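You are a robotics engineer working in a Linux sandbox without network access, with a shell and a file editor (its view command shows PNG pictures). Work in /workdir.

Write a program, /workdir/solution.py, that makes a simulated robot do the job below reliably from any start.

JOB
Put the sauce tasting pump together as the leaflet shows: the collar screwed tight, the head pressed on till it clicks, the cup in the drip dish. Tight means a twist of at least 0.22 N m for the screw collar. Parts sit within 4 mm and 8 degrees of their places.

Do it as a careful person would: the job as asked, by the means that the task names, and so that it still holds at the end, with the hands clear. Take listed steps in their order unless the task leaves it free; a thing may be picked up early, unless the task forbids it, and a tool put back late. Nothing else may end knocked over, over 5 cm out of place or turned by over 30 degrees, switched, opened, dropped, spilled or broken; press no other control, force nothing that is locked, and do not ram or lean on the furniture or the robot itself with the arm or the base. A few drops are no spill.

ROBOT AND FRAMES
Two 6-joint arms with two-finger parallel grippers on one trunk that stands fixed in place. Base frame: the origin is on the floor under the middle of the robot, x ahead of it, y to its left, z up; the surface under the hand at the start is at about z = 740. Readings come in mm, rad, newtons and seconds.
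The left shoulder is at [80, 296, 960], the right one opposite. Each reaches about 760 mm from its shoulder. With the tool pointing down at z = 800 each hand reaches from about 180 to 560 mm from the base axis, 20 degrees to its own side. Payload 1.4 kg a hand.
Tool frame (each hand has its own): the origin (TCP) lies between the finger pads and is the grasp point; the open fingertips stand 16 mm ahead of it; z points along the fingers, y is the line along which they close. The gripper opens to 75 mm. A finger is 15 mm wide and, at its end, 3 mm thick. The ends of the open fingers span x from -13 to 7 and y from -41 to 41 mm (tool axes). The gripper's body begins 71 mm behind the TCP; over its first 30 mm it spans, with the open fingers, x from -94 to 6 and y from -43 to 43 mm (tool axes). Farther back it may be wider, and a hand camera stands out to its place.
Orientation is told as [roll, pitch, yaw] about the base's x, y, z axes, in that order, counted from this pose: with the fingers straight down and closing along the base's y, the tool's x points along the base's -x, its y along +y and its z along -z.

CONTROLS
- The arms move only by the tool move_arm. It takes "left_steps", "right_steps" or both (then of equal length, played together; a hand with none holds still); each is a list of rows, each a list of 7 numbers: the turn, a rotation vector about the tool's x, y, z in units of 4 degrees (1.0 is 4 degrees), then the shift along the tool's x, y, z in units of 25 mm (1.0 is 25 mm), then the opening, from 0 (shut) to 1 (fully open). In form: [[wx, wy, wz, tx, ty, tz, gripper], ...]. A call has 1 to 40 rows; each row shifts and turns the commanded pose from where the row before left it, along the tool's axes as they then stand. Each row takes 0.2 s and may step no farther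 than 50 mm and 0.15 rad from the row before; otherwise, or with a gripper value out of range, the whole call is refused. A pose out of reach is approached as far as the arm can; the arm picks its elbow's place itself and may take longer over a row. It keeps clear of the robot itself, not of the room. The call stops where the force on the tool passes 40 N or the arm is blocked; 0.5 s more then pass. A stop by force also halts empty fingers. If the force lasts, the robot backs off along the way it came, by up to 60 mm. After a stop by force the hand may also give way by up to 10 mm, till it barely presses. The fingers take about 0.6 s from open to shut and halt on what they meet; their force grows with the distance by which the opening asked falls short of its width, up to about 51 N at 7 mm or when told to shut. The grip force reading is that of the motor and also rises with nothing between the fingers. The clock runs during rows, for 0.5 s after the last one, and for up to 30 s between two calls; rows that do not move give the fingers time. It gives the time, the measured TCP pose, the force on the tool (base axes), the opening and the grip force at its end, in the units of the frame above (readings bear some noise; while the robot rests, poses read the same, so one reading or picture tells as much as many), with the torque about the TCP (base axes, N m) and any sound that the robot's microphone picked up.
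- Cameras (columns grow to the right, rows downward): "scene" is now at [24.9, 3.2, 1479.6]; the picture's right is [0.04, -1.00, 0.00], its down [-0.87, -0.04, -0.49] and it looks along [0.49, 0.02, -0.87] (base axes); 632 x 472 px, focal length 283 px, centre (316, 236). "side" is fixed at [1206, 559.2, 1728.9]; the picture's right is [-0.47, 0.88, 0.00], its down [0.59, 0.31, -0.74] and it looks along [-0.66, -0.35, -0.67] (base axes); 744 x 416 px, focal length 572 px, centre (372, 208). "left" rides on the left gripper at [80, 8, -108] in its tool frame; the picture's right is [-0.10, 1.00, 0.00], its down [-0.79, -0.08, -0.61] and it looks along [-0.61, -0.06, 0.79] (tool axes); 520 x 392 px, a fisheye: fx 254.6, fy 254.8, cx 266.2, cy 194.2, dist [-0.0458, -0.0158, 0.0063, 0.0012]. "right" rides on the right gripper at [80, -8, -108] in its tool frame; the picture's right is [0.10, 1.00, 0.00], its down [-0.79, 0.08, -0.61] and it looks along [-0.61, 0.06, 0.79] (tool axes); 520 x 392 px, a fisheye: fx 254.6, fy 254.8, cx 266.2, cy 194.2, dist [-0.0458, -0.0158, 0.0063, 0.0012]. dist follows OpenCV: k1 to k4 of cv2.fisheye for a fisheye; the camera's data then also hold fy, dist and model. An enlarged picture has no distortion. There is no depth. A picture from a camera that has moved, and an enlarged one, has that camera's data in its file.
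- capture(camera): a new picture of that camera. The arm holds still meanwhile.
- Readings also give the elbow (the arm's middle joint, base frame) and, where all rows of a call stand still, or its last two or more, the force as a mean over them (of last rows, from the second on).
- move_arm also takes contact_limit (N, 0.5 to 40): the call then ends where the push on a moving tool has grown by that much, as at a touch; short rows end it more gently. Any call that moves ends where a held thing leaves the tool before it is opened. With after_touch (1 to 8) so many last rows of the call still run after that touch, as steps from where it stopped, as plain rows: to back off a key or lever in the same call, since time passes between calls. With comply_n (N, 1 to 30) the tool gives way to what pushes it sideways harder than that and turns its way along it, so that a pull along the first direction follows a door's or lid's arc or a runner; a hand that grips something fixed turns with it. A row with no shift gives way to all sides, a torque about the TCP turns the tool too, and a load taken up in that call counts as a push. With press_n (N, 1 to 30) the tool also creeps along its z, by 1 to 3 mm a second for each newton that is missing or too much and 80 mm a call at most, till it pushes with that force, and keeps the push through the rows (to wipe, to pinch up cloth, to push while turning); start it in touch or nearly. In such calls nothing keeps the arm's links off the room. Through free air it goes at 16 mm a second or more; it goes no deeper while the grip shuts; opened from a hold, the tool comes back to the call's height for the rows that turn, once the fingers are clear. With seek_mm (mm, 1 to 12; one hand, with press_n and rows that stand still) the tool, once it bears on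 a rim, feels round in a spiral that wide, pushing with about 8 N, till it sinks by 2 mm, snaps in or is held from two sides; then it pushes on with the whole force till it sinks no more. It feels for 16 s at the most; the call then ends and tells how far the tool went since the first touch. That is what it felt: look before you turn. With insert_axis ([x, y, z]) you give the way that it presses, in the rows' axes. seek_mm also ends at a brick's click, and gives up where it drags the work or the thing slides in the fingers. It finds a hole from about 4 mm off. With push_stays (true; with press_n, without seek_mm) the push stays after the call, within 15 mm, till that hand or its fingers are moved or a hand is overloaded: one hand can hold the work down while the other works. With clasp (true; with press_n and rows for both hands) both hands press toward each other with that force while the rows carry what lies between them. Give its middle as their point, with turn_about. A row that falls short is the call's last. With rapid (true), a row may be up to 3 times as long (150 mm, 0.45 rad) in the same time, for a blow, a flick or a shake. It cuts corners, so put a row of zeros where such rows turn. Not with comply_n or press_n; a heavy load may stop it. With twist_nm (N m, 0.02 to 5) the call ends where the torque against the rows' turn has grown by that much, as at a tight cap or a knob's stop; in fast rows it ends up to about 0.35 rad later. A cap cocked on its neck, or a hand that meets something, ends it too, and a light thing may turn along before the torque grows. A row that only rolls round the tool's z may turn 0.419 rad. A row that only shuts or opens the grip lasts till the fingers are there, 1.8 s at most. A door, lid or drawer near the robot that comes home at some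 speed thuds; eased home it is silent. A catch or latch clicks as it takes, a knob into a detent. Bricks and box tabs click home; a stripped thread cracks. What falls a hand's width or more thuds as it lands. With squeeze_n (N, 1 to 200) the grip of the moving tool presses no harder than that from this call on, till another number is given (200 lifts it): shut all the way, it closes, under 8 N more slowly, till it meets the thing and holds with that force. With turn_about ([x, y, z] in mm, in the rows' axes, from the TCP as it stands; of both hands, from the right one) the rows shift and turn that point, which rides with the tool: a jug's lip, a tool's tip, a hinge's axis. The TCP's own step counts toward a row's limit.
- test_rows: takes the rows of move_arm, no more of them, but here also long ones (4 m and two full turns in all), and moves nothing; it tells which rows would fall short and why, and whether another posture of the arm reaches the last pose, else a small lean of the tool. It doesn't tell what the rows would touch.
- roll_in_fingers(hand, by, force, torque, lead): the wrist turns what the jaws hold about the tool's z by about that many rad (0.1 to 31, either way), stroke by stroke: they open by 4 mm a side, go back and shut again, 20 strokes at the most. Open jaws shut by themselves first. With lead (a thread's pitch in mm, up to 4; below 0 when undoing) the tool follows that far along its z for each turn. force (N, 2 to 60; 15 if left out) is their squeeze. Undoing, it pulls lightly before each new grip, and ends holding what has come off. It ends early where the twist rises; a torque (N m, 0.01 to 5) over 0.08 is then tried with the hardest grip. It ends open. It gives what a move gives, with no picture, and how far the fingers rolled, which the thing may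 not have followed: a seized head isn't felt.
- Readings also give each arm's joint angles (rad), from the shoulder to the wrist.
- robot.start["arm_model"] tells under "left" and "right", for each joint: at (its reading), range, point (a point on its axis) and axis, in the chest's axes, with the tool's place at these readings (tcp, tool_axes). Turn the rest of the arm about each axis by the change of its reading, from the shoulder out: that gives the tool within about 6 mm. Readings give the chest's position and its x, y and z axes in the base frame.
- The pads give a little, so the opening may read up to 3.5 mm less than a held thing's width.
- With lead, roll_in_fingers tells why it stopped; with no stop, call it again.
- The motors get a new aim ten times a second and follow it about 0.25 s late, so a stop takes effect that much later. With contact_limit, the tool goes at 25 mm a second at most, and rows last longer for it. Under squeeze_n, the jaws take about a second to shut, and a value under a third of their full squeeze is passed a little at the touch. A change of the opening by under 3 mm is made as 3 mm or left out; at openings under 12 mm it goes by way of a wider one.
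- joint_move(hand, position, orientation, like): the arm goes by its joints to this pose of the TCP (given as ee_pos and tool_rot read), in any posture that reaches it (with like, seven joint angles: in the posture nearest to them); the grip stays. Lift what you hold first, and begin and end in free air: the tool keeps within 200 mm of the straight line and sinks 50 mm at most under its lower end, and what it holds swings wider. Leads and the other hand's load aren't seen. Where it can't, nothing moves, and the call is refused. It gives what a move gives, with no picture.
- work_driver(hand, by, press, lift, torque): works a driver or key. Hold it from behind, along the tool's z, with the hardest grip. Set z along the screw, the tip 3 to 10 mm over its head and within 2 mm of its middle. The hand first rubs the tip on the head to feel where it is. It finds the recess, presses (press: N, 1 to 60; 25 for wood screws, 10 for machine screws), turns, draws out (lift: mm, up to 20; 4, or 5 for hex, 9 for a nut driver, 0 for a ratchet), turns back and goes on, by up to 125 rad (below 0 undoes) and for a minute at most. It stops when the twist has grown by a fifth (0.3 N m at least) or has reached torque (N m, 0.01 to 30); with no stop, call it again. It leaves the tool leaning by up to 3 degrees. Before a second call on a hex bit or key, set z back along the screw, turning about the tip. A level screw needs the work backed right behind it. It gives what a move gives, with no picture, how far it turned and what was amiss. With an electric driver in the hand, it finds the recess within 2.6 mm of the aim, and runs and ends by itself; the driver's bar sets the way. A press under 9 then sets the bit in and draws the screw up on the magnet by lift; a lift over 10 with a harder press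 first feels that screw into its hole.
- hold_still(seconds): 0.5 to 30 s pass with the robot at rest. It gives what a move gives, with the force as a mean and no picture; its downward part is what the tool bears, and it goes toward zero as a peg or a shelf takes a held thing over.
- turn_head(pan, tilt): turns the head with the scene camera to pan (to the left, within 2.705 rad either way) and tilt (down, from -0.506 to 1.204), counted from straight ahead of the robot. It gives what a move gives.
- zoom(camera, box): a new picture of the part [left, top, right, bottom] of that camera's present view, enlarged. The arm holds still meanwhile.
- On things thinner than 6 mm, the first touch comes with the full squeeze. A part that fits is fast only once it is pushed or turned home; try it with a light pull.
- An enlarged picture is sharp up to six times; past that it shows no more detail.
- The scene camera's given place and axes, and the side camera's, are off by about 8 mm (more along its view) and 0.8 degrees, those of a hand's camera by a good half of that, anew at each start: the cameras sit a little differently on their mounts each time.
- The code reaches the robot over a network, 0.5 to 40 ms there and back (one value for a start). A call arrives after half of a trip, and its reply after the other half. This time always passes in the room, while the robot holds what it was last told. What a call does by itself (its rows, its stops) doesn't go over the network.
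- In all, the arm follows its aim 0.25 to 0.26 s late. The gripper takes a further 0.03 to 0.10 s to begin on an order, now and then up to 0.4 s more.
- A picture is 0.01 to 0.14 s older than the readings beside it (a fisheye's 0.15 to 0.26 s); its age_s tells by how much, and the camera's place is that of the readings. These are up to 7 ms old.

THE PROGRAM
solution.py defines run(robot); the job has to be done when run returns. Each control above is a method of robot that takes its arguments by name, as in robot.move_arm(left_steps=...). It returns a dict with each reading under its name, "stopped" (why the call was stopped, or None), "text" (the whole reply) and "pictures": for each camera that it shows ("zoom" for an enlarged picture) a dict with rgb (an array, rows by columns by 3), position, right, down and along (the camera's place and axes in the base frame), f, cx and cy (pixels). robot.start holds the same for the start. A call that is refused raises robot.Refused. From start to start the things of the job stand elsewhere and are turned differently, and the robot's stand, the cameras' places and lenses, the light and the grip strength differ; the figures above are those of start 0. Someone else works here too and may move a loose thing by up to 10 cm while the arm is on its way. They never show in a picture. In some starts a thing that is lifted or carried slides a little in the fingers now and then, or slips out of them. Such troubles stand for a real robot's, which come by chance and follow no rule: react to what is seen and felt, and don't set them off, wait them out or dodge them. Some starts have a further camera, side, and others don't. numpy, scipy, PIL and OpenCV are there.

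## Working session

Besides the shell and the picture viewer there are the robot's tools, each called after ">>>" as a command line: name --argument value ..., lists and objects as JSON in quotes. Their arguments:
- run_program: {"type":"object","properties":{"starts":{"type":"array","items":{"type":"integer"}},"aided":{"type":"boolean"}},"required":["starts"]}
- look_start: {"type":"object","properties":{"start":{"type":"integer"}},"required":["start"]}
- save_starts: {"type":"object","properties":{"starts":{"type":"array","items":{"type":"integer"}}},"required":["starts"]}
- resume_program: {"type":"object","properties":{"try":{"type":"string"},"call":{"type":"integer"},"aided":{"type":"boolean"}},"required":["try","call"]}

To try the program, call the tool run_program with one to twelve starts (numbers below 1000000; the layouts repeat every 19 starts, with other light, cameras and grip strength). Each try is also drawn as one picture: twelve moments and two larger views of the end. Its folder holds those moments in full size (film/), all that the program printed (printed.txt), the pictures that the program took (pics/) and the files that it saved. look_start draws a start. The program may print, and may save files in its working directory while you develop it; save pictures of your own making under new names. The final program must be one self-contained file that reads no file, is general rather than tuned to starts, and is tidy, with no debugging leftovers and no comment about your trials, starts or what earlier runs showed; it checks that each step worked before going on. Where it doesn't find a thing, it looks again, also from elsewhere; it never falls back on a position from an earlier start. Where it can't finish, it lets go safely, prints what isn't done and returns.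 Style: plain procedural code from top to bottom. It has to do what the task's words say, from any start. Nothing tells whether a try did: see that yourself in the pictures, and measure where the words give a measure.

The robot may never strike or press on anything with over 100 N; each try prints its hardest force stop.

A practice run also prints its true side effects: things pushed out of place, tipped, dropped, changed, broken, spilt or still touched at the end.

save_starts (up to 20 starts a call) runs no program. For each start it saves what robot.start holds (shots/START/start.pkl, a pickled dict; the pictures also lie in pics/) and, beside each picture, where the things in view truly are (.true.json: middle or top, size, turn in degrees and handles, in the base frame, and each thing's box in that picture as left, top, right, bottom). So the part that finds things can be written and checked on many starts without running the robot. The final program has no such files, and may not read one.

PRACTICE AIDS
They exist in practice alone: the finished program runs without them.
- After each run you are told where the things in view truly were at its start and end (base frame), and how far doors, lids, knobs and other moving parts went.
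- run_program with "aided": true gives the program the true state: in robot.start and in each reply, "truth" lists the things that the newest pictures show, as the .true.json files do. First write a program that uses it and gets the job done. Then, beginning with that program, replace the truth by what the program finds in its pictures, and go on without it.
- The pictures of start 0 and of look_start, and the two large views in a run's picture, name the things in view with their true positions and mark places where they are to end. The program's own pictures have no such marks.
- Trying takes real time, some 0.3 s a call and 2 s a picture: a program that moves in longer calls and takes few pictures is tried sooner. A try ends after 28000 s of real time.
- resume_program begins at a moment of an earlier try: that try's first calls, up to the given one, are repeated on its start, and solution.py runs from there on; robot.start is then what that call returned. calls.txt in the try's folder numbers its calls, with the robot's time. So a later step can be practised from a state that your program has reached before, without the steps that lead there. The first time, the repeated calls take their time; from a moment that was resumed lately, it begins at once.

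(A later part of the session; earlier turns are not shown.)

View /workdir/m.png

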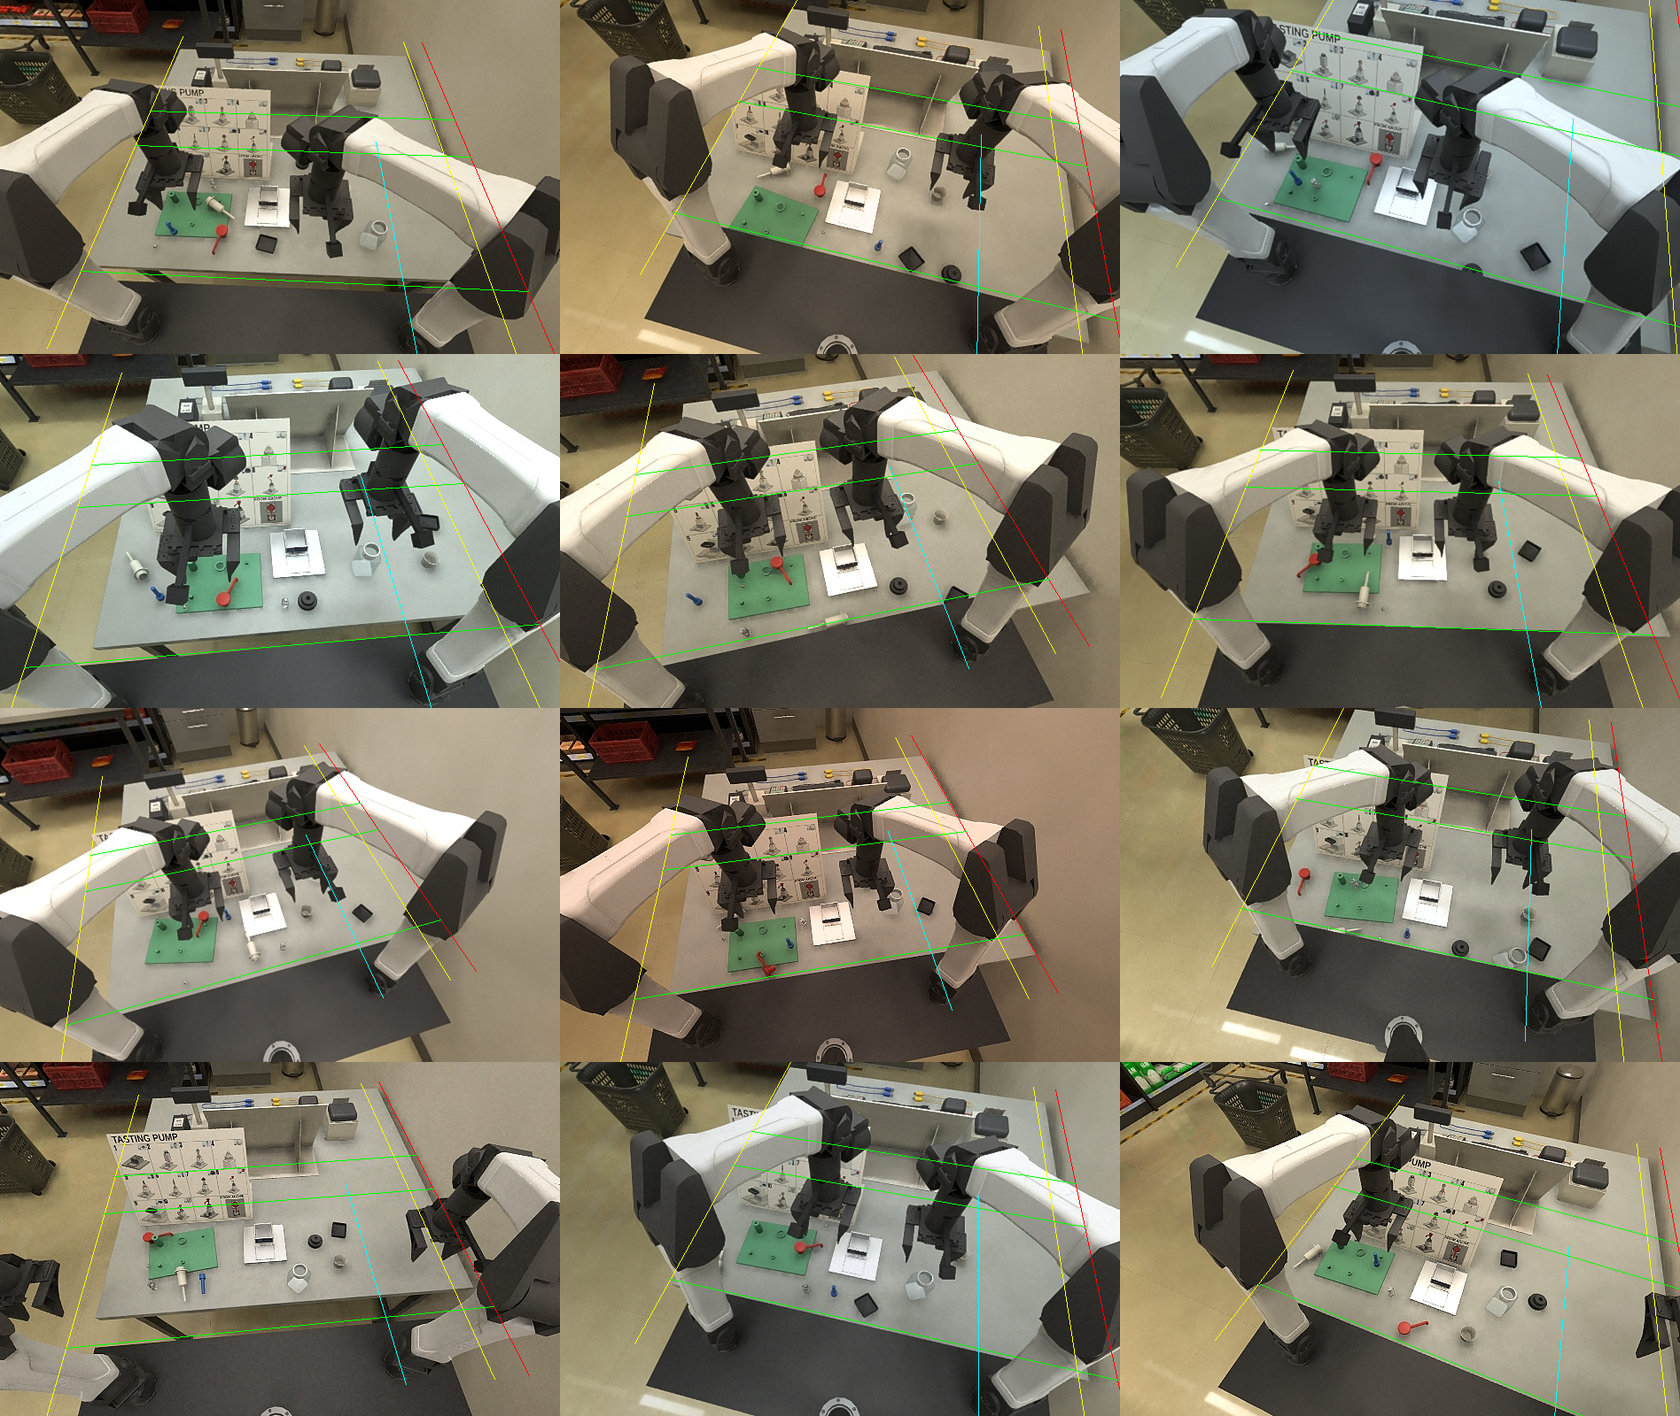

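```bash
mkdir -p /workdir/src && cd /workdir/src && cat > a_geom.py <<'E'
"""Puts the sauce tasting pump together in the leaflet's order.

Things are found by laying the outlines of their known shapes on the edges in the pictures.
Poses are 4 x 4 matrices in the base frame, in mm. A part's own z axis points up when it is fitted.
"""
from types import SimpleNamespace as Record

import cv2
import numpy as np
from scipy.optimize import least_squares
from scipy.sparse.csgraph import shortest_path
from scipy.spatial.distance import cdist
from scipy.spatial.transform import Rotation

TABLE = 740.0
DEG = np.pi / 180
EYE = np.eye(4)
UP = np.array([0.0, 0.0, 1.0])
SIDE = {"left": 1, "right": -1}
OTHER = {"left": "right", "right": "left"}
state = Record()
rng = np.random.default_rng(0)
inv = np.linalg.inv
norm = np.linalg.norm


class Trouble(Exception):
    """A step did not work out."""


# ---------------------------------------------------------------- poses

def shift(x=0.0, y=0.0, z=0.0):
    xyz = np.stack(np.broadcast_arrays(x, y, z), -1)
    T = np.tile(EYE, xyz.shape[:-1] + (1, 1))
    T[..., :3, 3] = xyz
    return T


def spin(axis, angle):
    i, j = ("xyz".index(axis) + 1) % 3, ("xyz".index(axis) + 2) % 3
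    T = np.tile(EYE, np.shape(angle) + (1, 1))
    T[..., i, i] = T[..., j, j] = np.cos(angle)
    T[..., j, i] = np.sin(angle)
    T[..., i, j] = -np.sin(angle)
    return T


def unit(v):
    return v / (norm(v, axis=-1, keepdims=True) + 1e-12)


def axes(position, x, z):
    """The pose at a position whose z axis is z and whose x axis is the nearest to x."""
    z = unit(np.asarray(z, float))
    y = unit(np.cross(z, x))
    T = np.tile(EYE, y.shape[:-1] + (1, 1))
    T[..., :3, :] = np.stack(np.broadcast_arrays(np.cross(y, z), y, z, position), -1)
    return T


def carry(T, points):
    return np.asarray(points, float) @ np.swapaxes(T[..., :3, :3], -1, -2) + T[..., None, :3, 3]


def spot(T, x=0.0, y=0.0, z=0.0):
    return T[..., :3, :3] @ [x, y, z] + T[..., :3, 3]


def nudged(T, motion):
    """T turned about its own origin and shifted by motion = (rotation vector, shift), in base axes."""
    out = T.copy()
    out[:3, :3] = cv2.Rodrigues(np.array(motion[:3], float))[0] @ T[:3, :3]
    out[:3, 3] += motion[3:]
    return out


def motion_between(A, B):
    return np.r_[Rotation.from_matrix(B[:3, :3] @ A[:3, :3].T).as_rotvec(), B[:3, 3] - A[:3, 3]]


def spread(lean, turn, across, height):
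    """How uncertain a pose is: degrees about the level axes and the vertical, mm sideways and up."""
    return np.array([lean * DEG, lean * DEG, turn * DEG, across, across, height])


# ---------------------------------------------------------------- shapes

def sections(rows):
    """Rows of (z, radius) or (z, half length, half width, corner radius[, middle x, middle y])."""
    return np.array([(r[0], r[1], r[1], r[1], 0, 0) if len(r) == 2 else (*r, 0, 0)[:6] for r in rows], float)


def solid(outer, inner=(), at=EYE, soft=()):
    """A body lofted through its sections, less a hollow. Sections listed as soft show no edge."""
    return Record(kind="solid", outer=sections(outer), inner=sections(inner), at=at, soft=soft)


def wire(points, radius):
    return Record(kind="wire", line=np.array(points, float), radius=radius)


def block(x, y, z):
    """A box from the given ranges of x, y and z."""
    half, middle = (np.ptp(x) / 2, np.ptp(y) / 2), (np.mean(x), np.mean(y))
    return solid([(height, *half, 0.2, *middle) for height in z])


def peg(x, y, radius, height, bore=0.0):
    hollow = [(9, bore), (height, bore)] if bore else ()
    return solid([(8, radius), (height, radius)], hollow, shift(x, y))


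def hulls(shape):
    """Upright rounded boxes that enclose a shape: (pose, half sizes, corner radius)."""
    out = []
    for piece in shape:
        if piece.kind == "ball":
            out.append((EYE, np.full(3, piece.radius), piece.radius))
        elif piece.kind == "wire":
            for a, b in zip(piece.line, piece.line[1:]):
                half = np.array([piece.radius, piece.radius, norm(b - a) / 2 + piece.radius / 2])
                out.append((axes((a + b) / 2, [0.1, 1, 0], b - a), half, piece.radius))
        else:
            for a, b in zip(piece.outer, piece.outer[1:]):
                wide = a if a[1] > b[1] else b
                if b[0] - a[0] > 0.1:
                    middle = shift(wide[4], wide[5], (a[0] + b[0]) / 2)
                    out.append((piece.at @ middle, np.array([*wide[1:3], (b[0] - a[0]) / 2]), wide[3]))
    return out


def hull_distance(T, half, corner, points):
    local = np.abs((points - T[:3, 3]) @ T[:3, :3])
    dx, dy, dz = local[..., 0] - half[0] + corner, local[..., 1] - half[1] + corner, local[..., 2] - half[2]
    flat = np.hypot(np.maximum(dx, 0), np.maximum(dy, 0)) + np.minimum(np.maximum(dx, dy), 0) - corner
    return np.hypot(np.maximum(flat, 0), np.maximum(dz, 0)) + np.minimum(np.maximum(flat, dz), 0)


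def within(loft, points):
    a, b, r, x, y = (np.interp(points[:, 2], loft[:, 0], loft[:, k]) for k in range(1, 6))
    dx, dy = np.maximum(np.abs(points[:, 0] - x) - a + r, 0), np.maximum(np.abs(points[:, 1] - y) - b + r, 0)
    return (points[:, 2] >= loft[0, 0]) & (points[:, 2] <= loft[-1, 0]) & (dx * dx + dy * dy <= r * r)


def inside(shape, points):
    hit = np.zeros(points.shape[:-1], bool)
    for piece in shape:
        if piece.kind == "solid":
            local, loft = (points - piece.at[:3, 3]) @ piece.at[:3, :3], piece.outer
            wide = (loft[:, 1:3] + np.abs(loft[:, 4:])).max(0)
            near = (local[..., 2] >= loft[0, 0]) & (local[..., 2] <= loft[-1, 0])
            near &= (np.abs(local[..., 0]) <= wide[0]) & (np.abs(local[..., 1]) <= wide[1])
            if near.any():
                near[near] = within(loft, local[near])
                if len(piece.inner):
                    near[near] = ~within(piece.inner, local[near])
                hit |= near
    return hit


ANGLES = np.concatenate([np.linspace(0, np.pi / 2, 25) + k * np.pi / 2 for k in range(4)])
QUADRANTS = np.repeat([[1, 1], [-1, 1], [-1, -1], [1, -1]], 25, axis=0)
RADIAL = np.stack([np.cos(ANGLES), np.sin(ANGLES), 0 * ANGLES], 1)
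RAY_STEPS = np.concatenate([np.arange(0.8, 6, 0.8), np.arange(6, 40, 1.5), np.arange(40, 130, 3.0)])[:, None]


def ring(z, a, b, corner, x, y):
    return np.column_stack([QUADRANTS * [a - corner, b - corner] + [x, y], 0 * ANGLES + z]) + corner * RADIAL


def resample(line, step, least=1):
    arc = np.r_[0, np.cumsum(norm(np.diff(line[:, :3], axis=0), axis=1))]
    count = max(least, int(arc[-1] / step))
    where = (np.arange(count) + 0.5) * arc[-1] / count
    return np.stack([np.interp(where, arc, column) for column in line.T], 1)


def solid_edges(piece, eye, step):
    """Rows of (point, tangent, outward normal) along a solid's rims and along its outline for this eye."""
    eye, out = (eye - piece.at[:3, 3]) @ piece.at[:3, :3], []
    for loft, sign in ((piece.outer, 1), (piece.inner, -1)):
        rings = [ring(*row) for row in loft]
        for k, points in enumerate(rings):
            if sign * (k + 1) not in piece.soft:
                rim = resample(np.column_stack([np.vstack([points, points[:1]]), np.r_[ANGLES, 2 * np.pi]]), step, 8)
                normal = np.stack([np.cos(rim[:, 3]), np.sin(rim[:, 3]), 0 * rim[:, 3]], 1)
                out.append(np.stack([rim[:, :3], np.cross(UP, normal), sign * normal], 1))
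        for low, high in zip(rings, rings[1:]):
            normals = np.cross(np.cross(UP, RADIAL), high - low)
            facing = (normals * (eye - low)).sum(1)
            flips = (facing[:-1] * facing[1:] < 0) & (np.arange(99) % 25 != 24) & (high[0, 2] - low[0, 2] > 0.3)
            for i in np.flatnonzero(flips):
                share = facing[i] / (facing[i] - facing[i + 1])
                ends = np.array([r[i] + share * (r[i + 1] - r[i]) for r in (low, high)])
                line = resample(ends, step)
                out.append(np.stack(np.broadcast_arrays(line, unit(ends[1] - ends[0]), sign * unit(normals[i])), 1))
    out = np.vstack(out) @ piece.at[:3, :3].T
    out[:, 0] += piece.at[:3, 3]
    return out


def contour(shape, eye, step):
    """Points and tangents of the edges that an eye at this place, in the shape's frame, can see."""
    out = []
    for piece in shape:
        if piece.kind == "solid":
            out.append(solid_edges(piece, eye, step))
        elif piece.kind == "ball":
            normal = unit(resample(RADIAL, step / piece.radius, 16)) @ axes(0, [1, 0.1, 0], eye)[:3, :3].T
            out.append(np.stack([piece.radius * normal, np.cross(unit(eye), normal), normal], 1))
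        else:
            line = resample(np.hstack([piece.line, np.gradient(piece.line, axis=0)]), step)
            tangent = unit(line[:, 3:])
            normal = unit(np.cross(tangent, eye - line[:, :3]))
            out += [np.stack([line[:, :3] + k * piece.radius * normal, tangent, k * normal], 1) for k in (1, -1)]
    points, tangents, normals = np.vstack(out).transpose(1, 0, 2)
    seen = ~inside(shape, (points + 0.15 * normals)[:, None] + unit(eye - points)[:, None] * RAY_STEPS).any(1)
    return points[seen], tangents[seen]


E
cat > b_shapes.py <<'E'
COIL = np.linspace(0, 8, 240)
SHAPES = {
    "jar": [solid([(0, 28, 28, 7.5), (81.6, 28, 28, 7.5), (85.5, 20.9), (105, 20.9)], [(85.5, 18.3), (105, 18.3)])],
    "barrel": [solid([(0, 4), (45, 4), (51, 13.5), (97, 13.5), (97.01, 20.5), (100, 20.5), (100.01, 13.5), (112, 13.5)],
                     [(54, 11), (112, 11)], soft=(-1,))],
    "ball": [Record(kind="ball", radius=6.0)],
    "spring": [wire(np.stack([8.1 * np.cos(2 * np.pi * COIL), 8.1 * np.sin(2 * np.pi * COIL),
                              np.interp(COIL, [0, 1, 7, 8], [0.9, 3, 33, 35.1])], 1), 0.9)],
    "piston": [solid([(0, 10), (14.5, 10), (14.51, 5.5), (65, 5.5), (67, 4.5)], soft=(4,))],
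    "collar": [solid([(0, 25.6), (15.9, 25.6), (15.91, 16), (29, 16)], [(26, 6.2), (29, 6.2)], soft=(-1,))],
    "head": [solid([(0, 10.2), (24.5, 10.2), (24.51, 18), (27, 19.2), (29.5, 19.2), (32, 17.3)], soft=(2, 4, 5)),
             wire([(12, 0, 18.4), (67, 0, 16.6)], 4), wire([(71.7, 0, 12), (71.7, 0, 2)], 4)],
    "dish": [solid([(0, 28.7, 24.8, 5), (16, 29.9, 25.9, 5)], [(2.5, 26.5, 22.6, 2), (16, 27.7, 23.8, 2)])],
    "cup": [solid([(0, 15), (36, 22)], [(1, 14.2), (36, 21.2)], soft=(-2,))],
    "stand": [block((-110.5, 44.5), (-75, 75), (0, 9.2)),
              solid([(9.2, 32.5, 32.5, 0.2), (40, 32.5, 32.5, 0.2)], [(9.2, 30, 30, 0.2), (40, 30, 30, 0.2)]),
              solid([(9.2, 29.7, 33.7, 0.2), (14.2, 29.7, 33.7, 0.2)], [(9.2, 28, 32, 0.2), (14.2, 28, 32, 0.2)],
                    shift(-73)),
              solid([(0, 10.1, 29.6, 0.2)], at=shift(-32.8, 0, 25.2) @ spin("y", -90 * DEG))],
    "board": [solid([(0, 85, 115, 3), (8, 85, 115, 3)]), peg(40, 75, 11, 54, 4.5), peg(40, 0, 17, 16, 12),
              peg(45, -75, 5, 18), peg(-45, 75, 5, 22), peg(-45, 0, 7, 20, 3)],
    "leaflet": [solid([(0, 1, 210, 0.2), (280, 1, 210, 0.2)], at=spin("y", 20 * DEG))],
}
HULLS = {name: hulls(shape) for name, shape in SHAPES.items()}
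HULLS["spring"] = hulls([solid([(0, 9), (36, 9)])])
FINGER = np.array([(-55, -90, 25), (-30, -39, 15.3), (-11.5, -26, 7.6), (0, -19, 5.6), (8, -12.25, 4.2),
                   (13, -7.7, 3.3), (15.7, -5, 2.8)])
FINGER_BACK = 5.6


def finger_shapes(opening):
    """Both fingers in the tool frame; FINGER lists height, slanted edge and thickness."""
    return [solid([(z, (FINGER_BACK - x) / 2, thick / 2, 0.1, (FINGER_BACK + x) / 2, side * (opening + thick) / 2)
                   for z, x, thick in FINGER], soft=range(len(FINGER))) for side in (1, -1)]


E
cat > c_vision.py <<'E'
# ---------------------------------------------------------------- edges in pictures

BINS = 12


def make_view(picture, camera_pose):
    """A picture with its sharp edges (soft shadows are played down) and their strength by direction."""
    image = np.sqrt(picture["rgb"].astype(np.float32) + 4)
    (gx, gy), (wide_x, wide_y) = ([cv2.Sobel(cv2.GaussianBlur(image, (0, 0), blur), -1, k, 1 - k, scale=1 / 8)
                                   for k in (1, 0)] for blur in (0.8, 2.8))
    energy = (gx * gx + gy * gy).mean(2)
    sharp = 1.5 * np.clip(1 - np.sqrt((wide_x ** 2 + wide_y ** 2).mean(2) / (energy + 1e-6)), 0, 1)
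    gain = sharp[..., None] / max(0.17, 3.5 * float(np.sqrt(np.percentile(energy, 35))))
    gx, gy = gx * gain, gy * gain
    xx, xy, yy = (gx * gx).mean(2), (gx * gy).mean(2), (gy * gy).mean(2)
    layers = []
    for angle in np.arange(BINS) * np.pi / BINS:
        c, s = float(np.cos(angle)), float(np.sin(angle))
        along = np.maximum(xx * c * c + 2 * xy * c * s + yy * s * s, 0)
        layer = np.tanh(np.maximum(np.sqrt(along) - np.sqrt(np.maximum(xx + yy - along, 0)), 0))
        layers.append(cv2.GaussianBlur(cv2.dilate(layer, np.ones((3, 3))), (0, 0), 1.0))
    return Record(T=camera_pose, f=picture["f"], middle=np.array([picture["cx"], picture["cy"]]) - 0.5,
                  size=np.array(image.shape[1::-1]), rgb=picture["rgb"], gx=gx, gy=gy, layers=np.array(layers),
                  blockers={})


def project(view, points):
    local = (points - view.T[:3, 3]) @ view.T[:3, :3]
    return view.middle + view.f * local[..., :2] / np.maximum(local[..., 2:], 1)


def in_frame(view, pixels, border=3):
    return ((pixels > border) & (pixels < view.size - 1 - border)).all(-1)


def sample(image, pixels):
    pixels = pixels.astype(np.float32)
    return cv2.remap(image, pixels[..., 0], pixels[..., 1], cv2.INTER_LINEAR)


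def shape_of(name):
    return finger_shapes(state.width[name]) if name in SIDE else SHAPES[name]


def visible_edges(view, name, T, spacing=5):
    """The contour of a thing at T, in its own frame, without what other things hide or the frame cuts off."""
    eye = spot(inv(T) @ view.T)
    points, tangents = contour(shape_of(name), eye, spacing * norm(eye) / view.f)
    world = carry(T, points)
    seen = in_frame(view, project(view, world))
    rays = world[:, None] + unit(spot(view.T) - world)[:, None] * RAY_STEPS
    for other, (shape, pose) in view.blockers.items():
        if other != name:
            seen[seen] = ~inside(shape, (rays[seen] - pose[:3, 3]) @ pose[:3, :3]).any(1)
    return points[seen], tangents[seen], seen.mean()


def pixels_and_normals(view, T, points, tangents):
    pixels = project(view, carry(T, points))
    return pixels, unit(project(view, carry(T, points + 0.1 * tangents)) - pixels)[:, ::-1] * [-1, 1]


def direction_bins(normals):
    return np.round(np.arctan2(normals[:, 1], normals[:, 0]) * BINS / np.pi).astype(int) % BINS


def pixel_gradient(view, points):
    """How the pixels of these points change with their position: an array of 2 x 3 matrices."""
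    local = (points - view.T[:3, 3]) @ view.T[:3, :3]
    rows = view.T[:3, :2].T - (local[:, :2] / local[:, 2:])[..., None] * view.T[:3, 2]
    return rows * (view.f / local[:, 2])[:, None, None]


def slide_onto_edges(view, T, edges, sigma, reach):
    """T shifted, by up to reach mm across the view, to where its edges match best, and that match."""
    every = len(edges[0]) // 120 + 1
    points, tangents = edges[0][::every], edges[1][::every]
    pixels, normals = pixels_and_normals(view, T, points, tangents)
    middle = carry(T, points).mean(0, keepdims=True)
    span = int(reach * view.f / norm(middle - spot(view.T))) + 1
    score = np.zeros((2 * span + 1, 2 * span + 1), np.float32)
    for (u, v), k in zip(np.round(pixels).astype(int) - span, direction_bins(normals)):
        window = view.layers[k, max(v, 0):max(v + 2 * span + 1, 0), max(u, 0):max(u + 2 * span + 1, 0)]
        score[max(-v, 0):max(-v, 0) + window.shape[0], max(-u, 0):max(-u, 0) + window.shape[1]] += window
    goal = project(view, middle)[0] + np.unravel_index(score.argmax(), score.shape)[::-1] - span
    move = np.zeros(3)
    for _ in range(3):
        gradient = pixel_gradient(view, middle + move)[0] * sigma[3:]
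        move += sigma[3:] * (np.linalg.pinv(gradient) @ (goal - project(view, middle + move)[0]))
    return shift(*move) @ T, score.max() / len(points)


def settle_on_edges(view, name, T, prior, sigma, widths=(4, 3, 2, 2, 1.3, 1, 1)):
    """Moves a thing from T till its edges lie on those of the picture.

    Returns the pose, the share of its edges that match, and what the picture alone says about the pose:
    rows whose product with (motion from T, 1) is the misfit.
    """
    for stage, width in enumerate(widths):
        if stage % 4 == 0:
            points, tangents, share = visible_edges(view, name, T)
        if len(points) < 12:
            return Record(T=T, quality=0.0, share=0.0, rows=np.zeros((6, 7)), view=view, name=name)
        pixels, normals = pixels_and_normals(view, T, points, tangents)
        steps = np.arange(-np.ceil(2.5 * width) - 1, np.ceil(2.5 * width) + 1.1, 0.5)
        probes = pixels[:, None] + normals[:, None] * steps[:, None]
        gx, gy, (nx, ny) = sample(view.gx, probes), sample(view.gy, probes), normals.T[..., None, None]
        across, along = (np.sqrt((g * g).mean(-1)) for g in (gx * nx + gy * ny, gx * ny - gy * nx))
        edge = np.maximum(across - along, 0)
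        peak = (edge[:, 1:-1] >= edge[:, :-2]) & (edge[:, 1:-1] > edge[:, 2:])
        best = np.argmax(peak * np.tanh(edge[:, 1:-1] / 2.4) * np.exp(-steps[1:-1] ** 2 / (2 * width ** 2)), 1)
        before, top, after = (edge[np.arange(len(edge)), best + k] for k in range(3))
        miss = -steps[best + 1] - 0.25 * np.clip((before - after) / np.minimum(before - 2 * top + after, -1e-6), -1, 1)
        strength = np.tanh(top) ** 2 * peak[np.arange(len(edge)), best]
        world = carry(T, points)
        pull = np.einsum("ni,nij->nj", normals, pixel_gradient(view, world))
        zoom = ((pixels - pixels.mean(0)) * normals).sum(1) * 0.1 / norm(world.std(0))
        J = np.column_stack([zoom, np.cross(world - spot(T), pull), pull])
        scale, drift, left = np.r_[1, sigma], np.r_[0, motion_between(prior, T)], miss
        for _ in range(4):
            weight = 0.5 * strength / (1 + (left / (0.6 * width)) ** 2) ** 2
            step = -np.linalg.solve(J.T @ (J * weight[:, None]) + np.diag(scale ** -2.0),
                                    J.T @ (weight * miss) + drift / scale ** 2)
            left = miss + J @ step
        T = nudged(T, step[1:])
    rows = np.column_stack([J, miss + J[:, 1:] @ step[1:]]) * np.sqrt(weight)[:, None]
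    rows = np.linalg.qr(np.vstack([rows, np.eye(8)[0]]), mode="r")[1:7, 1:]
    quality = float((strength * np.exp(-left ** 2 / 3)).mean())
    return Record(T=T, quality=quality, share=share, rows=rows, view=view, name=name)


def sight(view, name, T, sigma, reach, variants=(), tries=3):
    """The best fit of a thing that is expected at T, starting from T and from these motions of it."""
    edges = visible_edges(view, name, T)
    if len(edges[0]) < 12:
        return settle_on_edges(view, name, T, T, sigma)
    starts = [slide_onto_edges(view, nudged(T, motion), edges, sigma, reach) for motion in [np.zeros(6), *variants]]
    starts.sort(key=lambda start: -start[1])
    return max((settle_on_edges(view, name, start, T, sigma) for start, _ in starts[:tries]), key=lambda s: s.quality)


def misfit(sighting, camera_pose, T):
    """How badly a thing at T, seen from this camera pose, agrees with a sighting."""
    return sighting.rows @ np.r_[motion_between(sighting.T, sighting.view.T @ inv(camera_pose) @ T), 1]


def fuse(sightings, priors):
    """The poses that best explain several sightings, given priors {name: (pose, sigma)}.

    Each camera may be a little off its reckoned place, so things in one picture are placed by one another.
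    """
    views = list({id(s.view): s.view for s in sightings}.values())
    guesses = [*priors.values(), *((view.T, spread(0.3, 0.3, 1.2, 1.2)) for view in views)]
    keys = [*priors, *map(id, views)]

    def poses(x):
        return {key: nudged(T, sigma * step) for key, (T, sigma), step in zip(keys, guesses, x.reshape(-1, 6))}

    def residuals(x):
        now = poses(x)
        return np.concatenate([x, *(misfit(s, now[id(s.view)], now[s.name]) for s in sightings)])

    found = poses(least_squares(residuals, np.zeros(6 * len(keys)), method="lm", max_nfev=30 * len(keys) + 30).x)
    return {name: found[name] for name in priors}


E
cat > d_arm.py <<'E'
# ---------------------------------------------------------------- the arms

LOWEST = np.array([-2.58, -1.535, 0.33, -1.536, 0.035, -2.059])
HIGHEST = np.array([3.0, 2.059, 3.054, 1.536, 3.107, 2.059])
PARKED = np.array([-0.5, -0.1, 1.55, 1.2, np.pi / 2, 0.0])
FLANGE = spin("y", 90 * DEG) @ shift(44, 0, 166.3)
DOWN = spin("y", np.pi)
CAMERA = {hand: axes([80, 7.8 * s, -108.2], [-0.098 * s, 0.995, 0], [-0.609, -0.06 * s, 0.791])
          for hand, s in SIDE.items()}
ERROR_SIZES = np.r_[[0.05] * 6, [0.01] * 5, [0.008] * 3, 3, 3, 8]


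def links(hand, q):
    """Frames at joints 2 to 6 and of the tool, for one set of joint angles or many."""
    s, q = SIDE[hand], np.moveaxis(q, -1, 0)
    upper = shift(60, 300 * s, 960) @ spin("z", -s * q[0]) @ shift(20) @ spin("y", q[1])
    fore = upper @ shift(z=264) @ spin("y", q[2] - np.pi / 2)
    wrist = fore @ shift(245, 0, 60) @ spin("y", q[3])
    swivel = wrist @ shift(74) @ spin("z", s * (q[4] - np.pi / 2))
    roll = swivel @ spin("x", -s * q[5])
    return upper, fore, wrist, swivel, roll, roll @ FLANGE


def solve_joints(hand, T):
    """Joint angles for tool poses; an elbow angle of zero marks a pose that is too far."""
    s, roll = SIDE[hand], T @ inv(FLANGE)
    x, y, z = np.moveaxis(spot(roll) - [60, 300 * s, 960], -1, 0)
    heading = np.arctan2(y, x)
    M = spin("z", -heading) @ roll
    pitch = np.arctan2(-M[..., 2, 0], M[..., 0, 0])
    out, up, fore = np.hypot(x, y) - 20 - 74 * np.cos(pitch), z + 74 * np.sin(pitch), np.hypot(245, 60)
    bend = np.arccos(np.clip((out ** 2 + up ** 2 - 264 ** 2 - fore ** 2) / (2 * 264 * fore), -1, 1))
    shoulder = np.pi / 2 - np.arctan2(up, out) - np.arctan2(fore * np.sin(bend), 264 + fore * np.cos(bend))
    elbow = (bend + np.arctan2(60, 245)) * (bend > 0)
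    return np.stack([-s * heading, shoulder, elbow, pitch - shoulder - elbow + np.pi / 2,
                     np.pi / 2 + s * np.arcsin(np.clip(M[..., 1, 0], -1, 1)),
                     -s * np.arctan2(-M[..., 1, 2], M[..., 1, 1])], -1)


def joint_error(hand, q, errors=None):
    """True less read joint angles: a fixed offset, and a sag that grows with the weight on each joint."""
    errors, s = state.errors[hand] if errors is None else errors, SIDE[hand]
    upper, fore, wrist, swivel, roll, tool = links(hand, q)
    masses = [(1.2, spot(upper, z=132)), (1.0, spot(fore, 122, 0, 30)), (0.4, spot(swivel)),
              (0.35, spot(swivel, 30)), (0.6, spot(tool, -35, 0, -85))]
    hinges = [(upper, 1, 1), (fore, 1, 1), (wrist, 1, 1), (swivel, 2, s), (roll, 0, -s)]
    loads = [sign * (np.cross(sum(m * (p - spot(T)) for m, p in masses[k:]), -0.00981 * UP) * T[..., :3, axis]).sum(-1)
             for k, (T, axis, sign) in enumerate(hinges)]
    return errors[:6] + np.stack([0 * loads[0], *loads], -1) * np.r_[0, errors[6:11]]


def read_joints(hand):
    return np.delete(state.reply[hand + "_joint angles"], 2)


def joints_now(hand):
    return read_joints(hand) + joint_error(hand, read_joints(hand))


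def as_read(hand, q):
    return q - joint_error(hand, q - joint_error(hand, q))


def tool_now(hand):
    return links(hand, joints_now(hand))[-1]


def camera_mount(hand, errors=None):
    return CAMERA[hand] @ nudged(EYE, (state.errors[hand] if errors is None else errors)[11:])


def joint_slack(hand, q):
    """How far, in rad, these true joint angles are from the nearest stop."""
    read = q - joint_error(hand, q)
    return np.minimum(np.minimum(read - LOWEST, HIGHEST - read).min(-1), q[..., 2] - LOWEST[2])


# ---------------------------------------------------------------- keeping clear

HAND_BALLS = np.array(
    [(x, y, -80, 23) for x in (-78, -44, -10) for y in (-29, 0, 29)] + [(-44, 0, z, 35) for z in (-110, -138)]
    + [(x, 0, -112, 11) for x in (0, 20, 40, 60)] + [(80, 0, -108, 26)], float)
LINK_BALLS = [np.array(balls, float) for balls in (
    [(0, 0, 130, 55), (0, 0, 200, 55), (0, 0, 264, 60)],
    [(60, 0, 55, 55), (120, 0, 60, 48), (180, 0, 60, 48), (245, 0, 60, 50)],
    [(74, 0, 0, 46), (74, 0, 45, 46), (37, 0, 15, 46)])]
HAND_SHAPE = [block((-94, 6), (-43, 43), (-101, -57)), solid([(-170, 30), (-101, 30)], at=shift(-44)),
              block((66, 94), (-22, 22), (-122, -94)), block((-20, 66), (-10, 10), (-118, -104))]


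def hand_balls(opening):
    """Balls (x, y, z, radius) that fill the gripper, in the tool frame."""
    rows = []
    for z in (14.3, 9, 3, -4, -12, -22, -34, -48):
        edge, radius = np.interp(z, FINGER[:, 0], FINGER[:, 1]), np.interp(z, FINGER[:, 0], FINGER[:, 2]) / 2
        places = np.linspace(edge + radius, FINGER_BACK - radius, 4 if z < 0 else 3)
        rows += [(x, side * (opening / 2 + radius), z, radius) for x in places for side in (1, -1)]
    return np.vstack([rows, HAND_BALLS])


def part_balls(name, T):
    """Balls that fill a part at T."""
    rows = []
    for pose, half, corner in HULLS[name]:
        radius = norm(half[:2] - corner) + corner
        heights = np.linspace(-half[2], half[2], int(2 * half[2] / max(radius, 6)) + 2) * 0.8
        if radius < 15:
            rows += [(*spot(T @ pose, z=z), radius) for z in heights]
        else:
            rims = [ring(z, *(half[:2] - 4), max(corner - 4, 0), 0, 0)[::6] for z in heights]
            rows += [(*point, 5) for point in carry(T @ pose, np.vstack(rims))]
    return np.array(rows)


def arm_balls(hand, q, balls):
    """Centres and radii of the balls that fill an arm, with these balls riding on its tool."""
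    frames = links(hand, q)
    centres = [carry(T, b[:, :3]) for T, b in zip((*frames[:3], frames[-1]), (*LINK_BALLS, balls))]
    return np.concatenate(centres, -2), np.concatenate([b[:, 3] for b in (*LINK_BALLS, balls)])


def riding_balls(hand):
    """The gripper's balls as it stands, and those of what it holds."""
    held = [part_balls(name, grasp) for name, (holder, grasp) in state.held.items() if holder == hand]
    return np.vstack([hand_balls(state.width[hand]), *held])


def obstacles(skip=(), moved=None):
    """Hulls of the furniture, the robot's trunk and the known things, some skipped or taken as moved."""
    known = {**state.poses, **(moved or {})}
    out = hulls([block((-300, 158), (-435, 435), (795, 862)), solid([(860, 45), (1560, 45)])])
    out += [(shift(60, 300 * s, 925), np.array([55, 55, 65.0]), 55) for s in (1, -1)]
    if "stand" in known:
        room = [block((290, 900), (-900, 700), (0, 350)), block((-900, 900), (-900, -680), (0, 900))]
        out += [(known["stand"] @ T, half, corner) for T, half, corner in hulls(room)]
    return out + [(T @ pose, half, corner) for name, T in known.items() if name not in skip
                  for pose, half, corner in HULLS[name]]


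def distance_to(boxes, centres, radii, horizon=60.0):
    """The least distance between each set of balls and these hulls, counted up to the horizon."""
    least = np.full(centres.shape[:-2], horizon)
    flat, each = centres.reshape(-1, 3), np.broadcast_to(radii, centres.shape[:-1]).ravel()
    for T, half, corner in boxes:
        extent = np.abs(T[:3, :3]) @ half + horizon
        near = np.flatnonzero(np.abs(flat[:, 2] - T[2, 3]) < extent[2] + each)
        near = near[(np.abs(flat[near, :2] - T[:2, 3]) < extent[:2] + each[near, None]).all(1)]
        np.minimum.at(least.reshape(-1), near // len(radii), hull_distance(T, half, corner, flat[near]) - each[near])
    return least


def clearance(hand, q, balls, boxes, other_q=None):
    """How far the arm stays from the table, these hulls and the other arm, for each set of joint angles."""
    centres, radii = arm_balls(hand, q, balls)
    least = np.minimum(distance_to(boxes, centres, radii), (centres[..., 2] - radii).min(-1) - TABLE)
    other = OTHER[hand]
    theirs, sizes = arm_balls(other, joints_now(other) if other_q is None else other_q, riding_balls(other))
    apart = cdist(centres.reshape(-1, 3), theirs[sizes > 4]) - sizes[sizes > 4]
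    return np.minimum(least, (apart.min(1).reshape(centres.shape[:-1]) - radii).min(-1) - 10)


# ---------------------------------------------------------------- moving

def command(name, **arguments):
    try:
        state.reply = getattr(state.robot, name)(**arguments)
    except state.robot.Refused as refusal:
        raise Trouble(f"the robot refused a call: {refusal}")
    for hand in SIDE:
        state.width[hand] = state.reply[hand + "_opening"]
    return state.reply


def play(hand, angles, **options):
    """Sends the arm through these joint angles, as read, from the first; tells why it stopped, if it did."""
    poses = links(hand, np.array(angles))[-1]
    steps = inv(poses[:-1]) @ poses[1:]
    turns = Rotation.from_matrix(steps[:, :3, :3]).as_rotvec() / (4 * DEG)
    rows = np.column_stack([turns, steps[:, :3, 3] / 25, np.full(len(steps), state.grip[hand])])
    for first in range(0, len(rows), 40):
        if command("move_arm", **{hand + "_steps": rows[first:first + 40].tolist()}, **options)["stopped"]:
            break
    return state.reply["stopped"]


def eased(count):
    """Shares of a move after each of its rows, starting and ending gently."""
    pace = np.minimum(np.minimum(np.arange(count), np.arange(count)[::-1]) + 1, 3)
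    return np.r_[0, np.cumsum(pace)] / pace.sum()


def sweep(hand, goal):
    """Goes to these true joint angles along a straight line in joint space."""
    start, end = read_joints(hand), as_read(hand, goal)
    poses = links(hand, np.linspace(start, end, 21))[-1]
    pace = np.abs([norm(motion_between(A, B).reshape(2, 3), axis=1) for A, B in zip(poses, poses[1:])]).max(0)
    count = int(20 * max(pace[0] / 0.13, pace[1] / 38)) + 3
    if play(hand, start + eased(count)[:, None] * (end - start)):
        raise Trouble(f"the {hand} arm was stopped on its way")


def slide(hand, T, pace=12.0, **options):
    """Takes the tool to T along a straight line, by up to pace mm a row."""
    here = tool_now(hand)
    motion = motion_between(here, T)
    count = int(max(norm(motion[3:]) / pace, norm(motion[:3]) / 0.1) * 1.3) + 1
    angles = as_read(hand, solve_joints(hand, np.array([nudged(here, motion * share) for share in eased(count)])))
    return play(hand, angles, **options)


def reach(hand, T, within_mm=0.7, pace=12.0):
    """Slides the tool to T and takes up what the soft joints leave."""
    for _ in range(7):
        if slide(hand, T, pace):
            raise Trouble(f"the {hand} hand met something")
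        if norm(spot(tool_now(hand)) - spot(T)) < within_mm:
            break


def route(hand, goal, margin=30.0):
    """Joint angles to pass through, clear of everything known: the shortest way over random stations."""
    start, balls, boxes = joints_now(hand), riding_balls(hand), obstacles()
    ends = clearance(hand, np.array([start, goal]), balls, boxes)
    for count, scatter in ((0, 0), (120, 0.25), (250, 0.5), (400, 0.8)):
        extra = start + rng.random((count, 1)) * (goal - start) + rng.normal(0, scatter, (count, 6))
        nodes = np.vstack([start, goal, extra, PARKED])
        good = (joint_slack(hand, nodes) > 0.05) & (clearance(hand, nodes, balls, boxes) > margin)
        good &= np.abs(nodes[:, 4] - np.pi / 2) < 1.3
        nodes = np.vstack([nodes[:2], nodes[2:][good[2:]]])
        weights = [1.5, 1.5, 1.2, 0.8, 0.6, 0.4]
        lengths, cleared = cdist(nodes * weights, nodes * weights) + 0.1, set()
        for _ in range(1 + count):
            before = shortest_path(lengths, indices=1, return_predecessors=True)[1]
            way = [0]
            while way[-1] != 1 and before[0] >= 0:
                way.append(before[way[-1]])
            legs = [leg for leg in zip(way, way[1:]) if leg not in cleared]
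            if before[0] < 0:
                break
            if not legs:
                return nodes[way[1:]]
            a, b = legs[0]
            line = np.linspace(nodes[a], nodes[b], int(lengths[a, b] / 0.05) + 3)
            from_ends = cdist(spot(links(hand, line)[-1]), spot(links(hand, nodes[:2])[-1]))
            needed = np.minimum(margin, (np.minimum(ends, 0.6 * ends) - 1 + 0.15 * from_ends).min(1))
            if (clearance(hand, line, balls, boxes) > needed).all():
                cleared.add((a, b))
            else:
                lengths[a, b] = lengths[b, a] = 0
    raise Trouble(f"there is no clear way for the {hand} arm")


def travel(hand, goal, margin=30.0):
    if np.abs(joints_now(hand) - goal).max() > 0.03:
        for station in route(hand, goal, margin):
            sweep(hand, station)


def set_fingers(hand, opening, squeeze=200):
    """Opens the fingers to so many mm, or shuts them with a squeeze of so many newtons."""
    state.grip[hand] = min(opening / 75, 1.0)
    command("move_arm", **{hand + "_steps": [[0] * 6 + [state.grip[hand]]] * 3}, squeeze_n=squeeze)


# ---------------------------------------------------------------- looking

def camera_now(camera):
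    return state.scene if camera == "scene" else tool_now(camera) @ camera_mount(camera)


def photograph(camera, point, radius):
    """An enlarged view of the ball with this radius about a point."""
    lens = state.robot.start["pictures"][camera]
    if camera != "scene":
        command("hold_still", seconds=0.5)
    local = spot(inv(camera_now(camera)), *point)
    if camera == "scene":
        middle, half = lens["f"] * local[:2] / local[2], lens["f"] * radius / local[2] * np.array([4 / 3, 1])
    else:
        angle = np.arctan2(norm(local[:2]), local[2])
        bent = angle * (1 + np.polyval([*lens["dist"][::-1], 0], angle ** 2))
        middle, half = lens["f"] * bent * unit(local[:2]), np.full(2, lens["f"] * radius / norm(local))
    size = np.array(lens["rgb"].shape[1::-1])
    half = np.minimum(half * max(1, size[0] / 12 / half[0]), size / 2)
    middle = np.clip(middle + [lens["cx"], lens["cy"]], half, size - half)
    box = np.round(np.r_[middle - half, middle + half]).astype(int).tolist()
    view = make_view(state.robot.zoom(camera=camera, box=box)["pictures"]["zoom"], camera_now(camera))
    for name, T in state.poses.items():
        view.blockers[name] = (SHAPES[name], T)
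    for name, (hand, grasp) in state.held.items():
        view.blockers[name] = (SHAPES[name], tool_now(hand) @ grasp)
    for hand in SIDE:
        view.blockers[hand] = (finger_shapes(state.width[hand]) + HAND_SHAPE * (hand != camera), tool_now(hand))
    return view


def viewpoints(hand, point, direction, distance, scatter, margin=30.0, other_q=None, count=700):
    """Clear joint angles from which the hand's camera sees a point about along a direction, over its fingers.

    Returns them with the true direction and distance of each view.
    """
    looks = unit(unit(np.asarray(direction, float)) + rng.normal(0, scatter, (count, 3)))
    ranges = distance * rng.uniform(1, 1.35, count)
    cameras = axes(point - looks * ranges[:, None], rng.normal(size=(count, 3)), looks)
    q = solve_joints(hand, cameras @ spin("x", -rng.uniform(20, 27, count) * DEG) @ inv(camera_mount(hand)))
    good = (joint_slack(hand, q) > 0.08) & (np.abs(q[:, 4] - np.pi / 2) < 1.1)
    good[good] = clearance(hand, q[good], riding_balls(hand), obstacles(), other_q) > margin
    sight_lines = point - looks[good, None] * (ranges[good, None] * np.linspace(0.25, 1, 16))[..., None]
    good[good] = distance_to(obstacles(PARTS), sight_lines, np.zeros(16)) > 15
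    return q[good], looks[good], ranges[good]


def look_from(hand, point, direction, distance, margin=30.0):
    """Brings a hand's camera to where it looks at a point as nearly along a direction as it can."""
    for scatter in (0.15, 0.3, 0.6):
        q, looks, ranges = viewpoints(hand, point, direction, distance, scatter, margin)
        if len(q):
            cost = 3 * norm(looks - unit(np.asarray(direction, float)), axis=1) + ranges / distance
            return travel(hand, q[np.argmin(cost + 0.15 * norm(q - joints_now(hand), axis=1))], margin)
    raise Trouble(f"the {hand} camera cannot get a view")


# ---------------------------------------------------------------- calibrating

def fit_arm_errors(stand_views, finger_views, stand_guess):
    """Finds joint errors, camera mounts and the stand's place from sightings of the stand and the fingers."""
    def unpack(x):
        errors = dict(zip(SIDE, x[3:].reshape(2, -1) * ERROR_SIZES))
        return errors, nudged(stand_guess, np.array([0, 0, x[0] * DEG, 15 * x[1], 15 * x[2], 0]))

    def residuals(x):
        errors, stand = unpack(x)
        out = [x] + [0.3 * misfit(s, camera_mount(hand, errors[hand]), EYE) for hand, s in finger_views]
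        for hand, read, s in stand_views:
            camera = links(hand, read + joint_error(hand, read, errors[hand]))[-1] @ camera_mount(hand, errors[hand])
            seen, reckoned = (inv(C) @ T @ shift(-30, 0, 15) for C, T in ((s.view.T, s.T), (camera, stand)))
            out.append(motion_between(seen, reckoned) / [0.3 * DEG, 0.3 * DEG, 0.2 * DEG, 0.6, 0.6, 1.0])
        return np.concatenate(out)

    start = np.r_[0, 0, 0, np.ravel([state.errors[hand] / ERROR_SIZES for hand in SIDE])]
    best = least_squares(residuals, start, loss="soft_l1", f_scale=2.5, max_nfev=12)
    state.errors, state.poses["stand"] = unpack(best.x)


def sight_fingers(hand):
    view = photograph(hand, spot(tool_now(hand)), state.width[hand] / 2 + 24)
    view.T, view.blockers = camera_mount(hand), {}
    nearer = [np.r_[0, 0, 0, view.T[:3, 2] * depth] for depth in np.arange(-24, 17, 3)]
    return sight(view, hand, EYE, spread(0.7, 0.7, 8, 8), 14, nearer)


def calibrate():
    """Each hand looks at its own fingers, and at the stand from several sides."""
    stand_views, finger_views, guess = [], [], state.poses["stand"]
    for hand, s in SIDE.items():
        count = 0
        for x, y in ((0.3, -0.2), (0, 0.25), (0.5, -0.1), (0.1, -0.55), (-0.1, 0), (0.45, -0.45), (0.3, 0.2)) * 2:
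            middle = spot(state.poses["stand"], -30, 0, 15)
            look_from(hand, middle, (x, s * y, -1), 260 if count else 300, 30 if count else 55)
            if count < 2:
                set_fingers(hand, (75, 30)[count])
                fingers = sight_fingers(hand)
                finger_views += [(hand, fingers)] * (fingers.quality > 0.5)
                set_fingers(hand, 75)
            view, T = photograph(hand, middle, 120 if count else 150), state.poses["stand"]
            ray = middle - spot(view.T)
            size = 1.0 if count < 2 else 0.3
            variants = [motion_between(T, nudged(shift(*middle), size * np.r_[unit(ray) * a * DEG, ray * b])
                                       @ shift(*-middle) @ T) for a in (-6, -3, 0, 3, 6) for b in (-0.07, 0, 0.07)]
            seen = sight(view, "stand", T, spread(4, 4, 20, 20), 55 * size, variants, 4)
            if seen.quality > 0.55:
                stand_views.append((hand, read_joints(hand), seen))
                fit_arm_errors(stand_views, finger_views, guess)
                count += 1
            if count == 7:
                break
        if count < 4:
            raise Trouble(f"the {hand} camera does not make out the stand")
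        travel(hand, PARKED)


E
```

```text
(no output)
```

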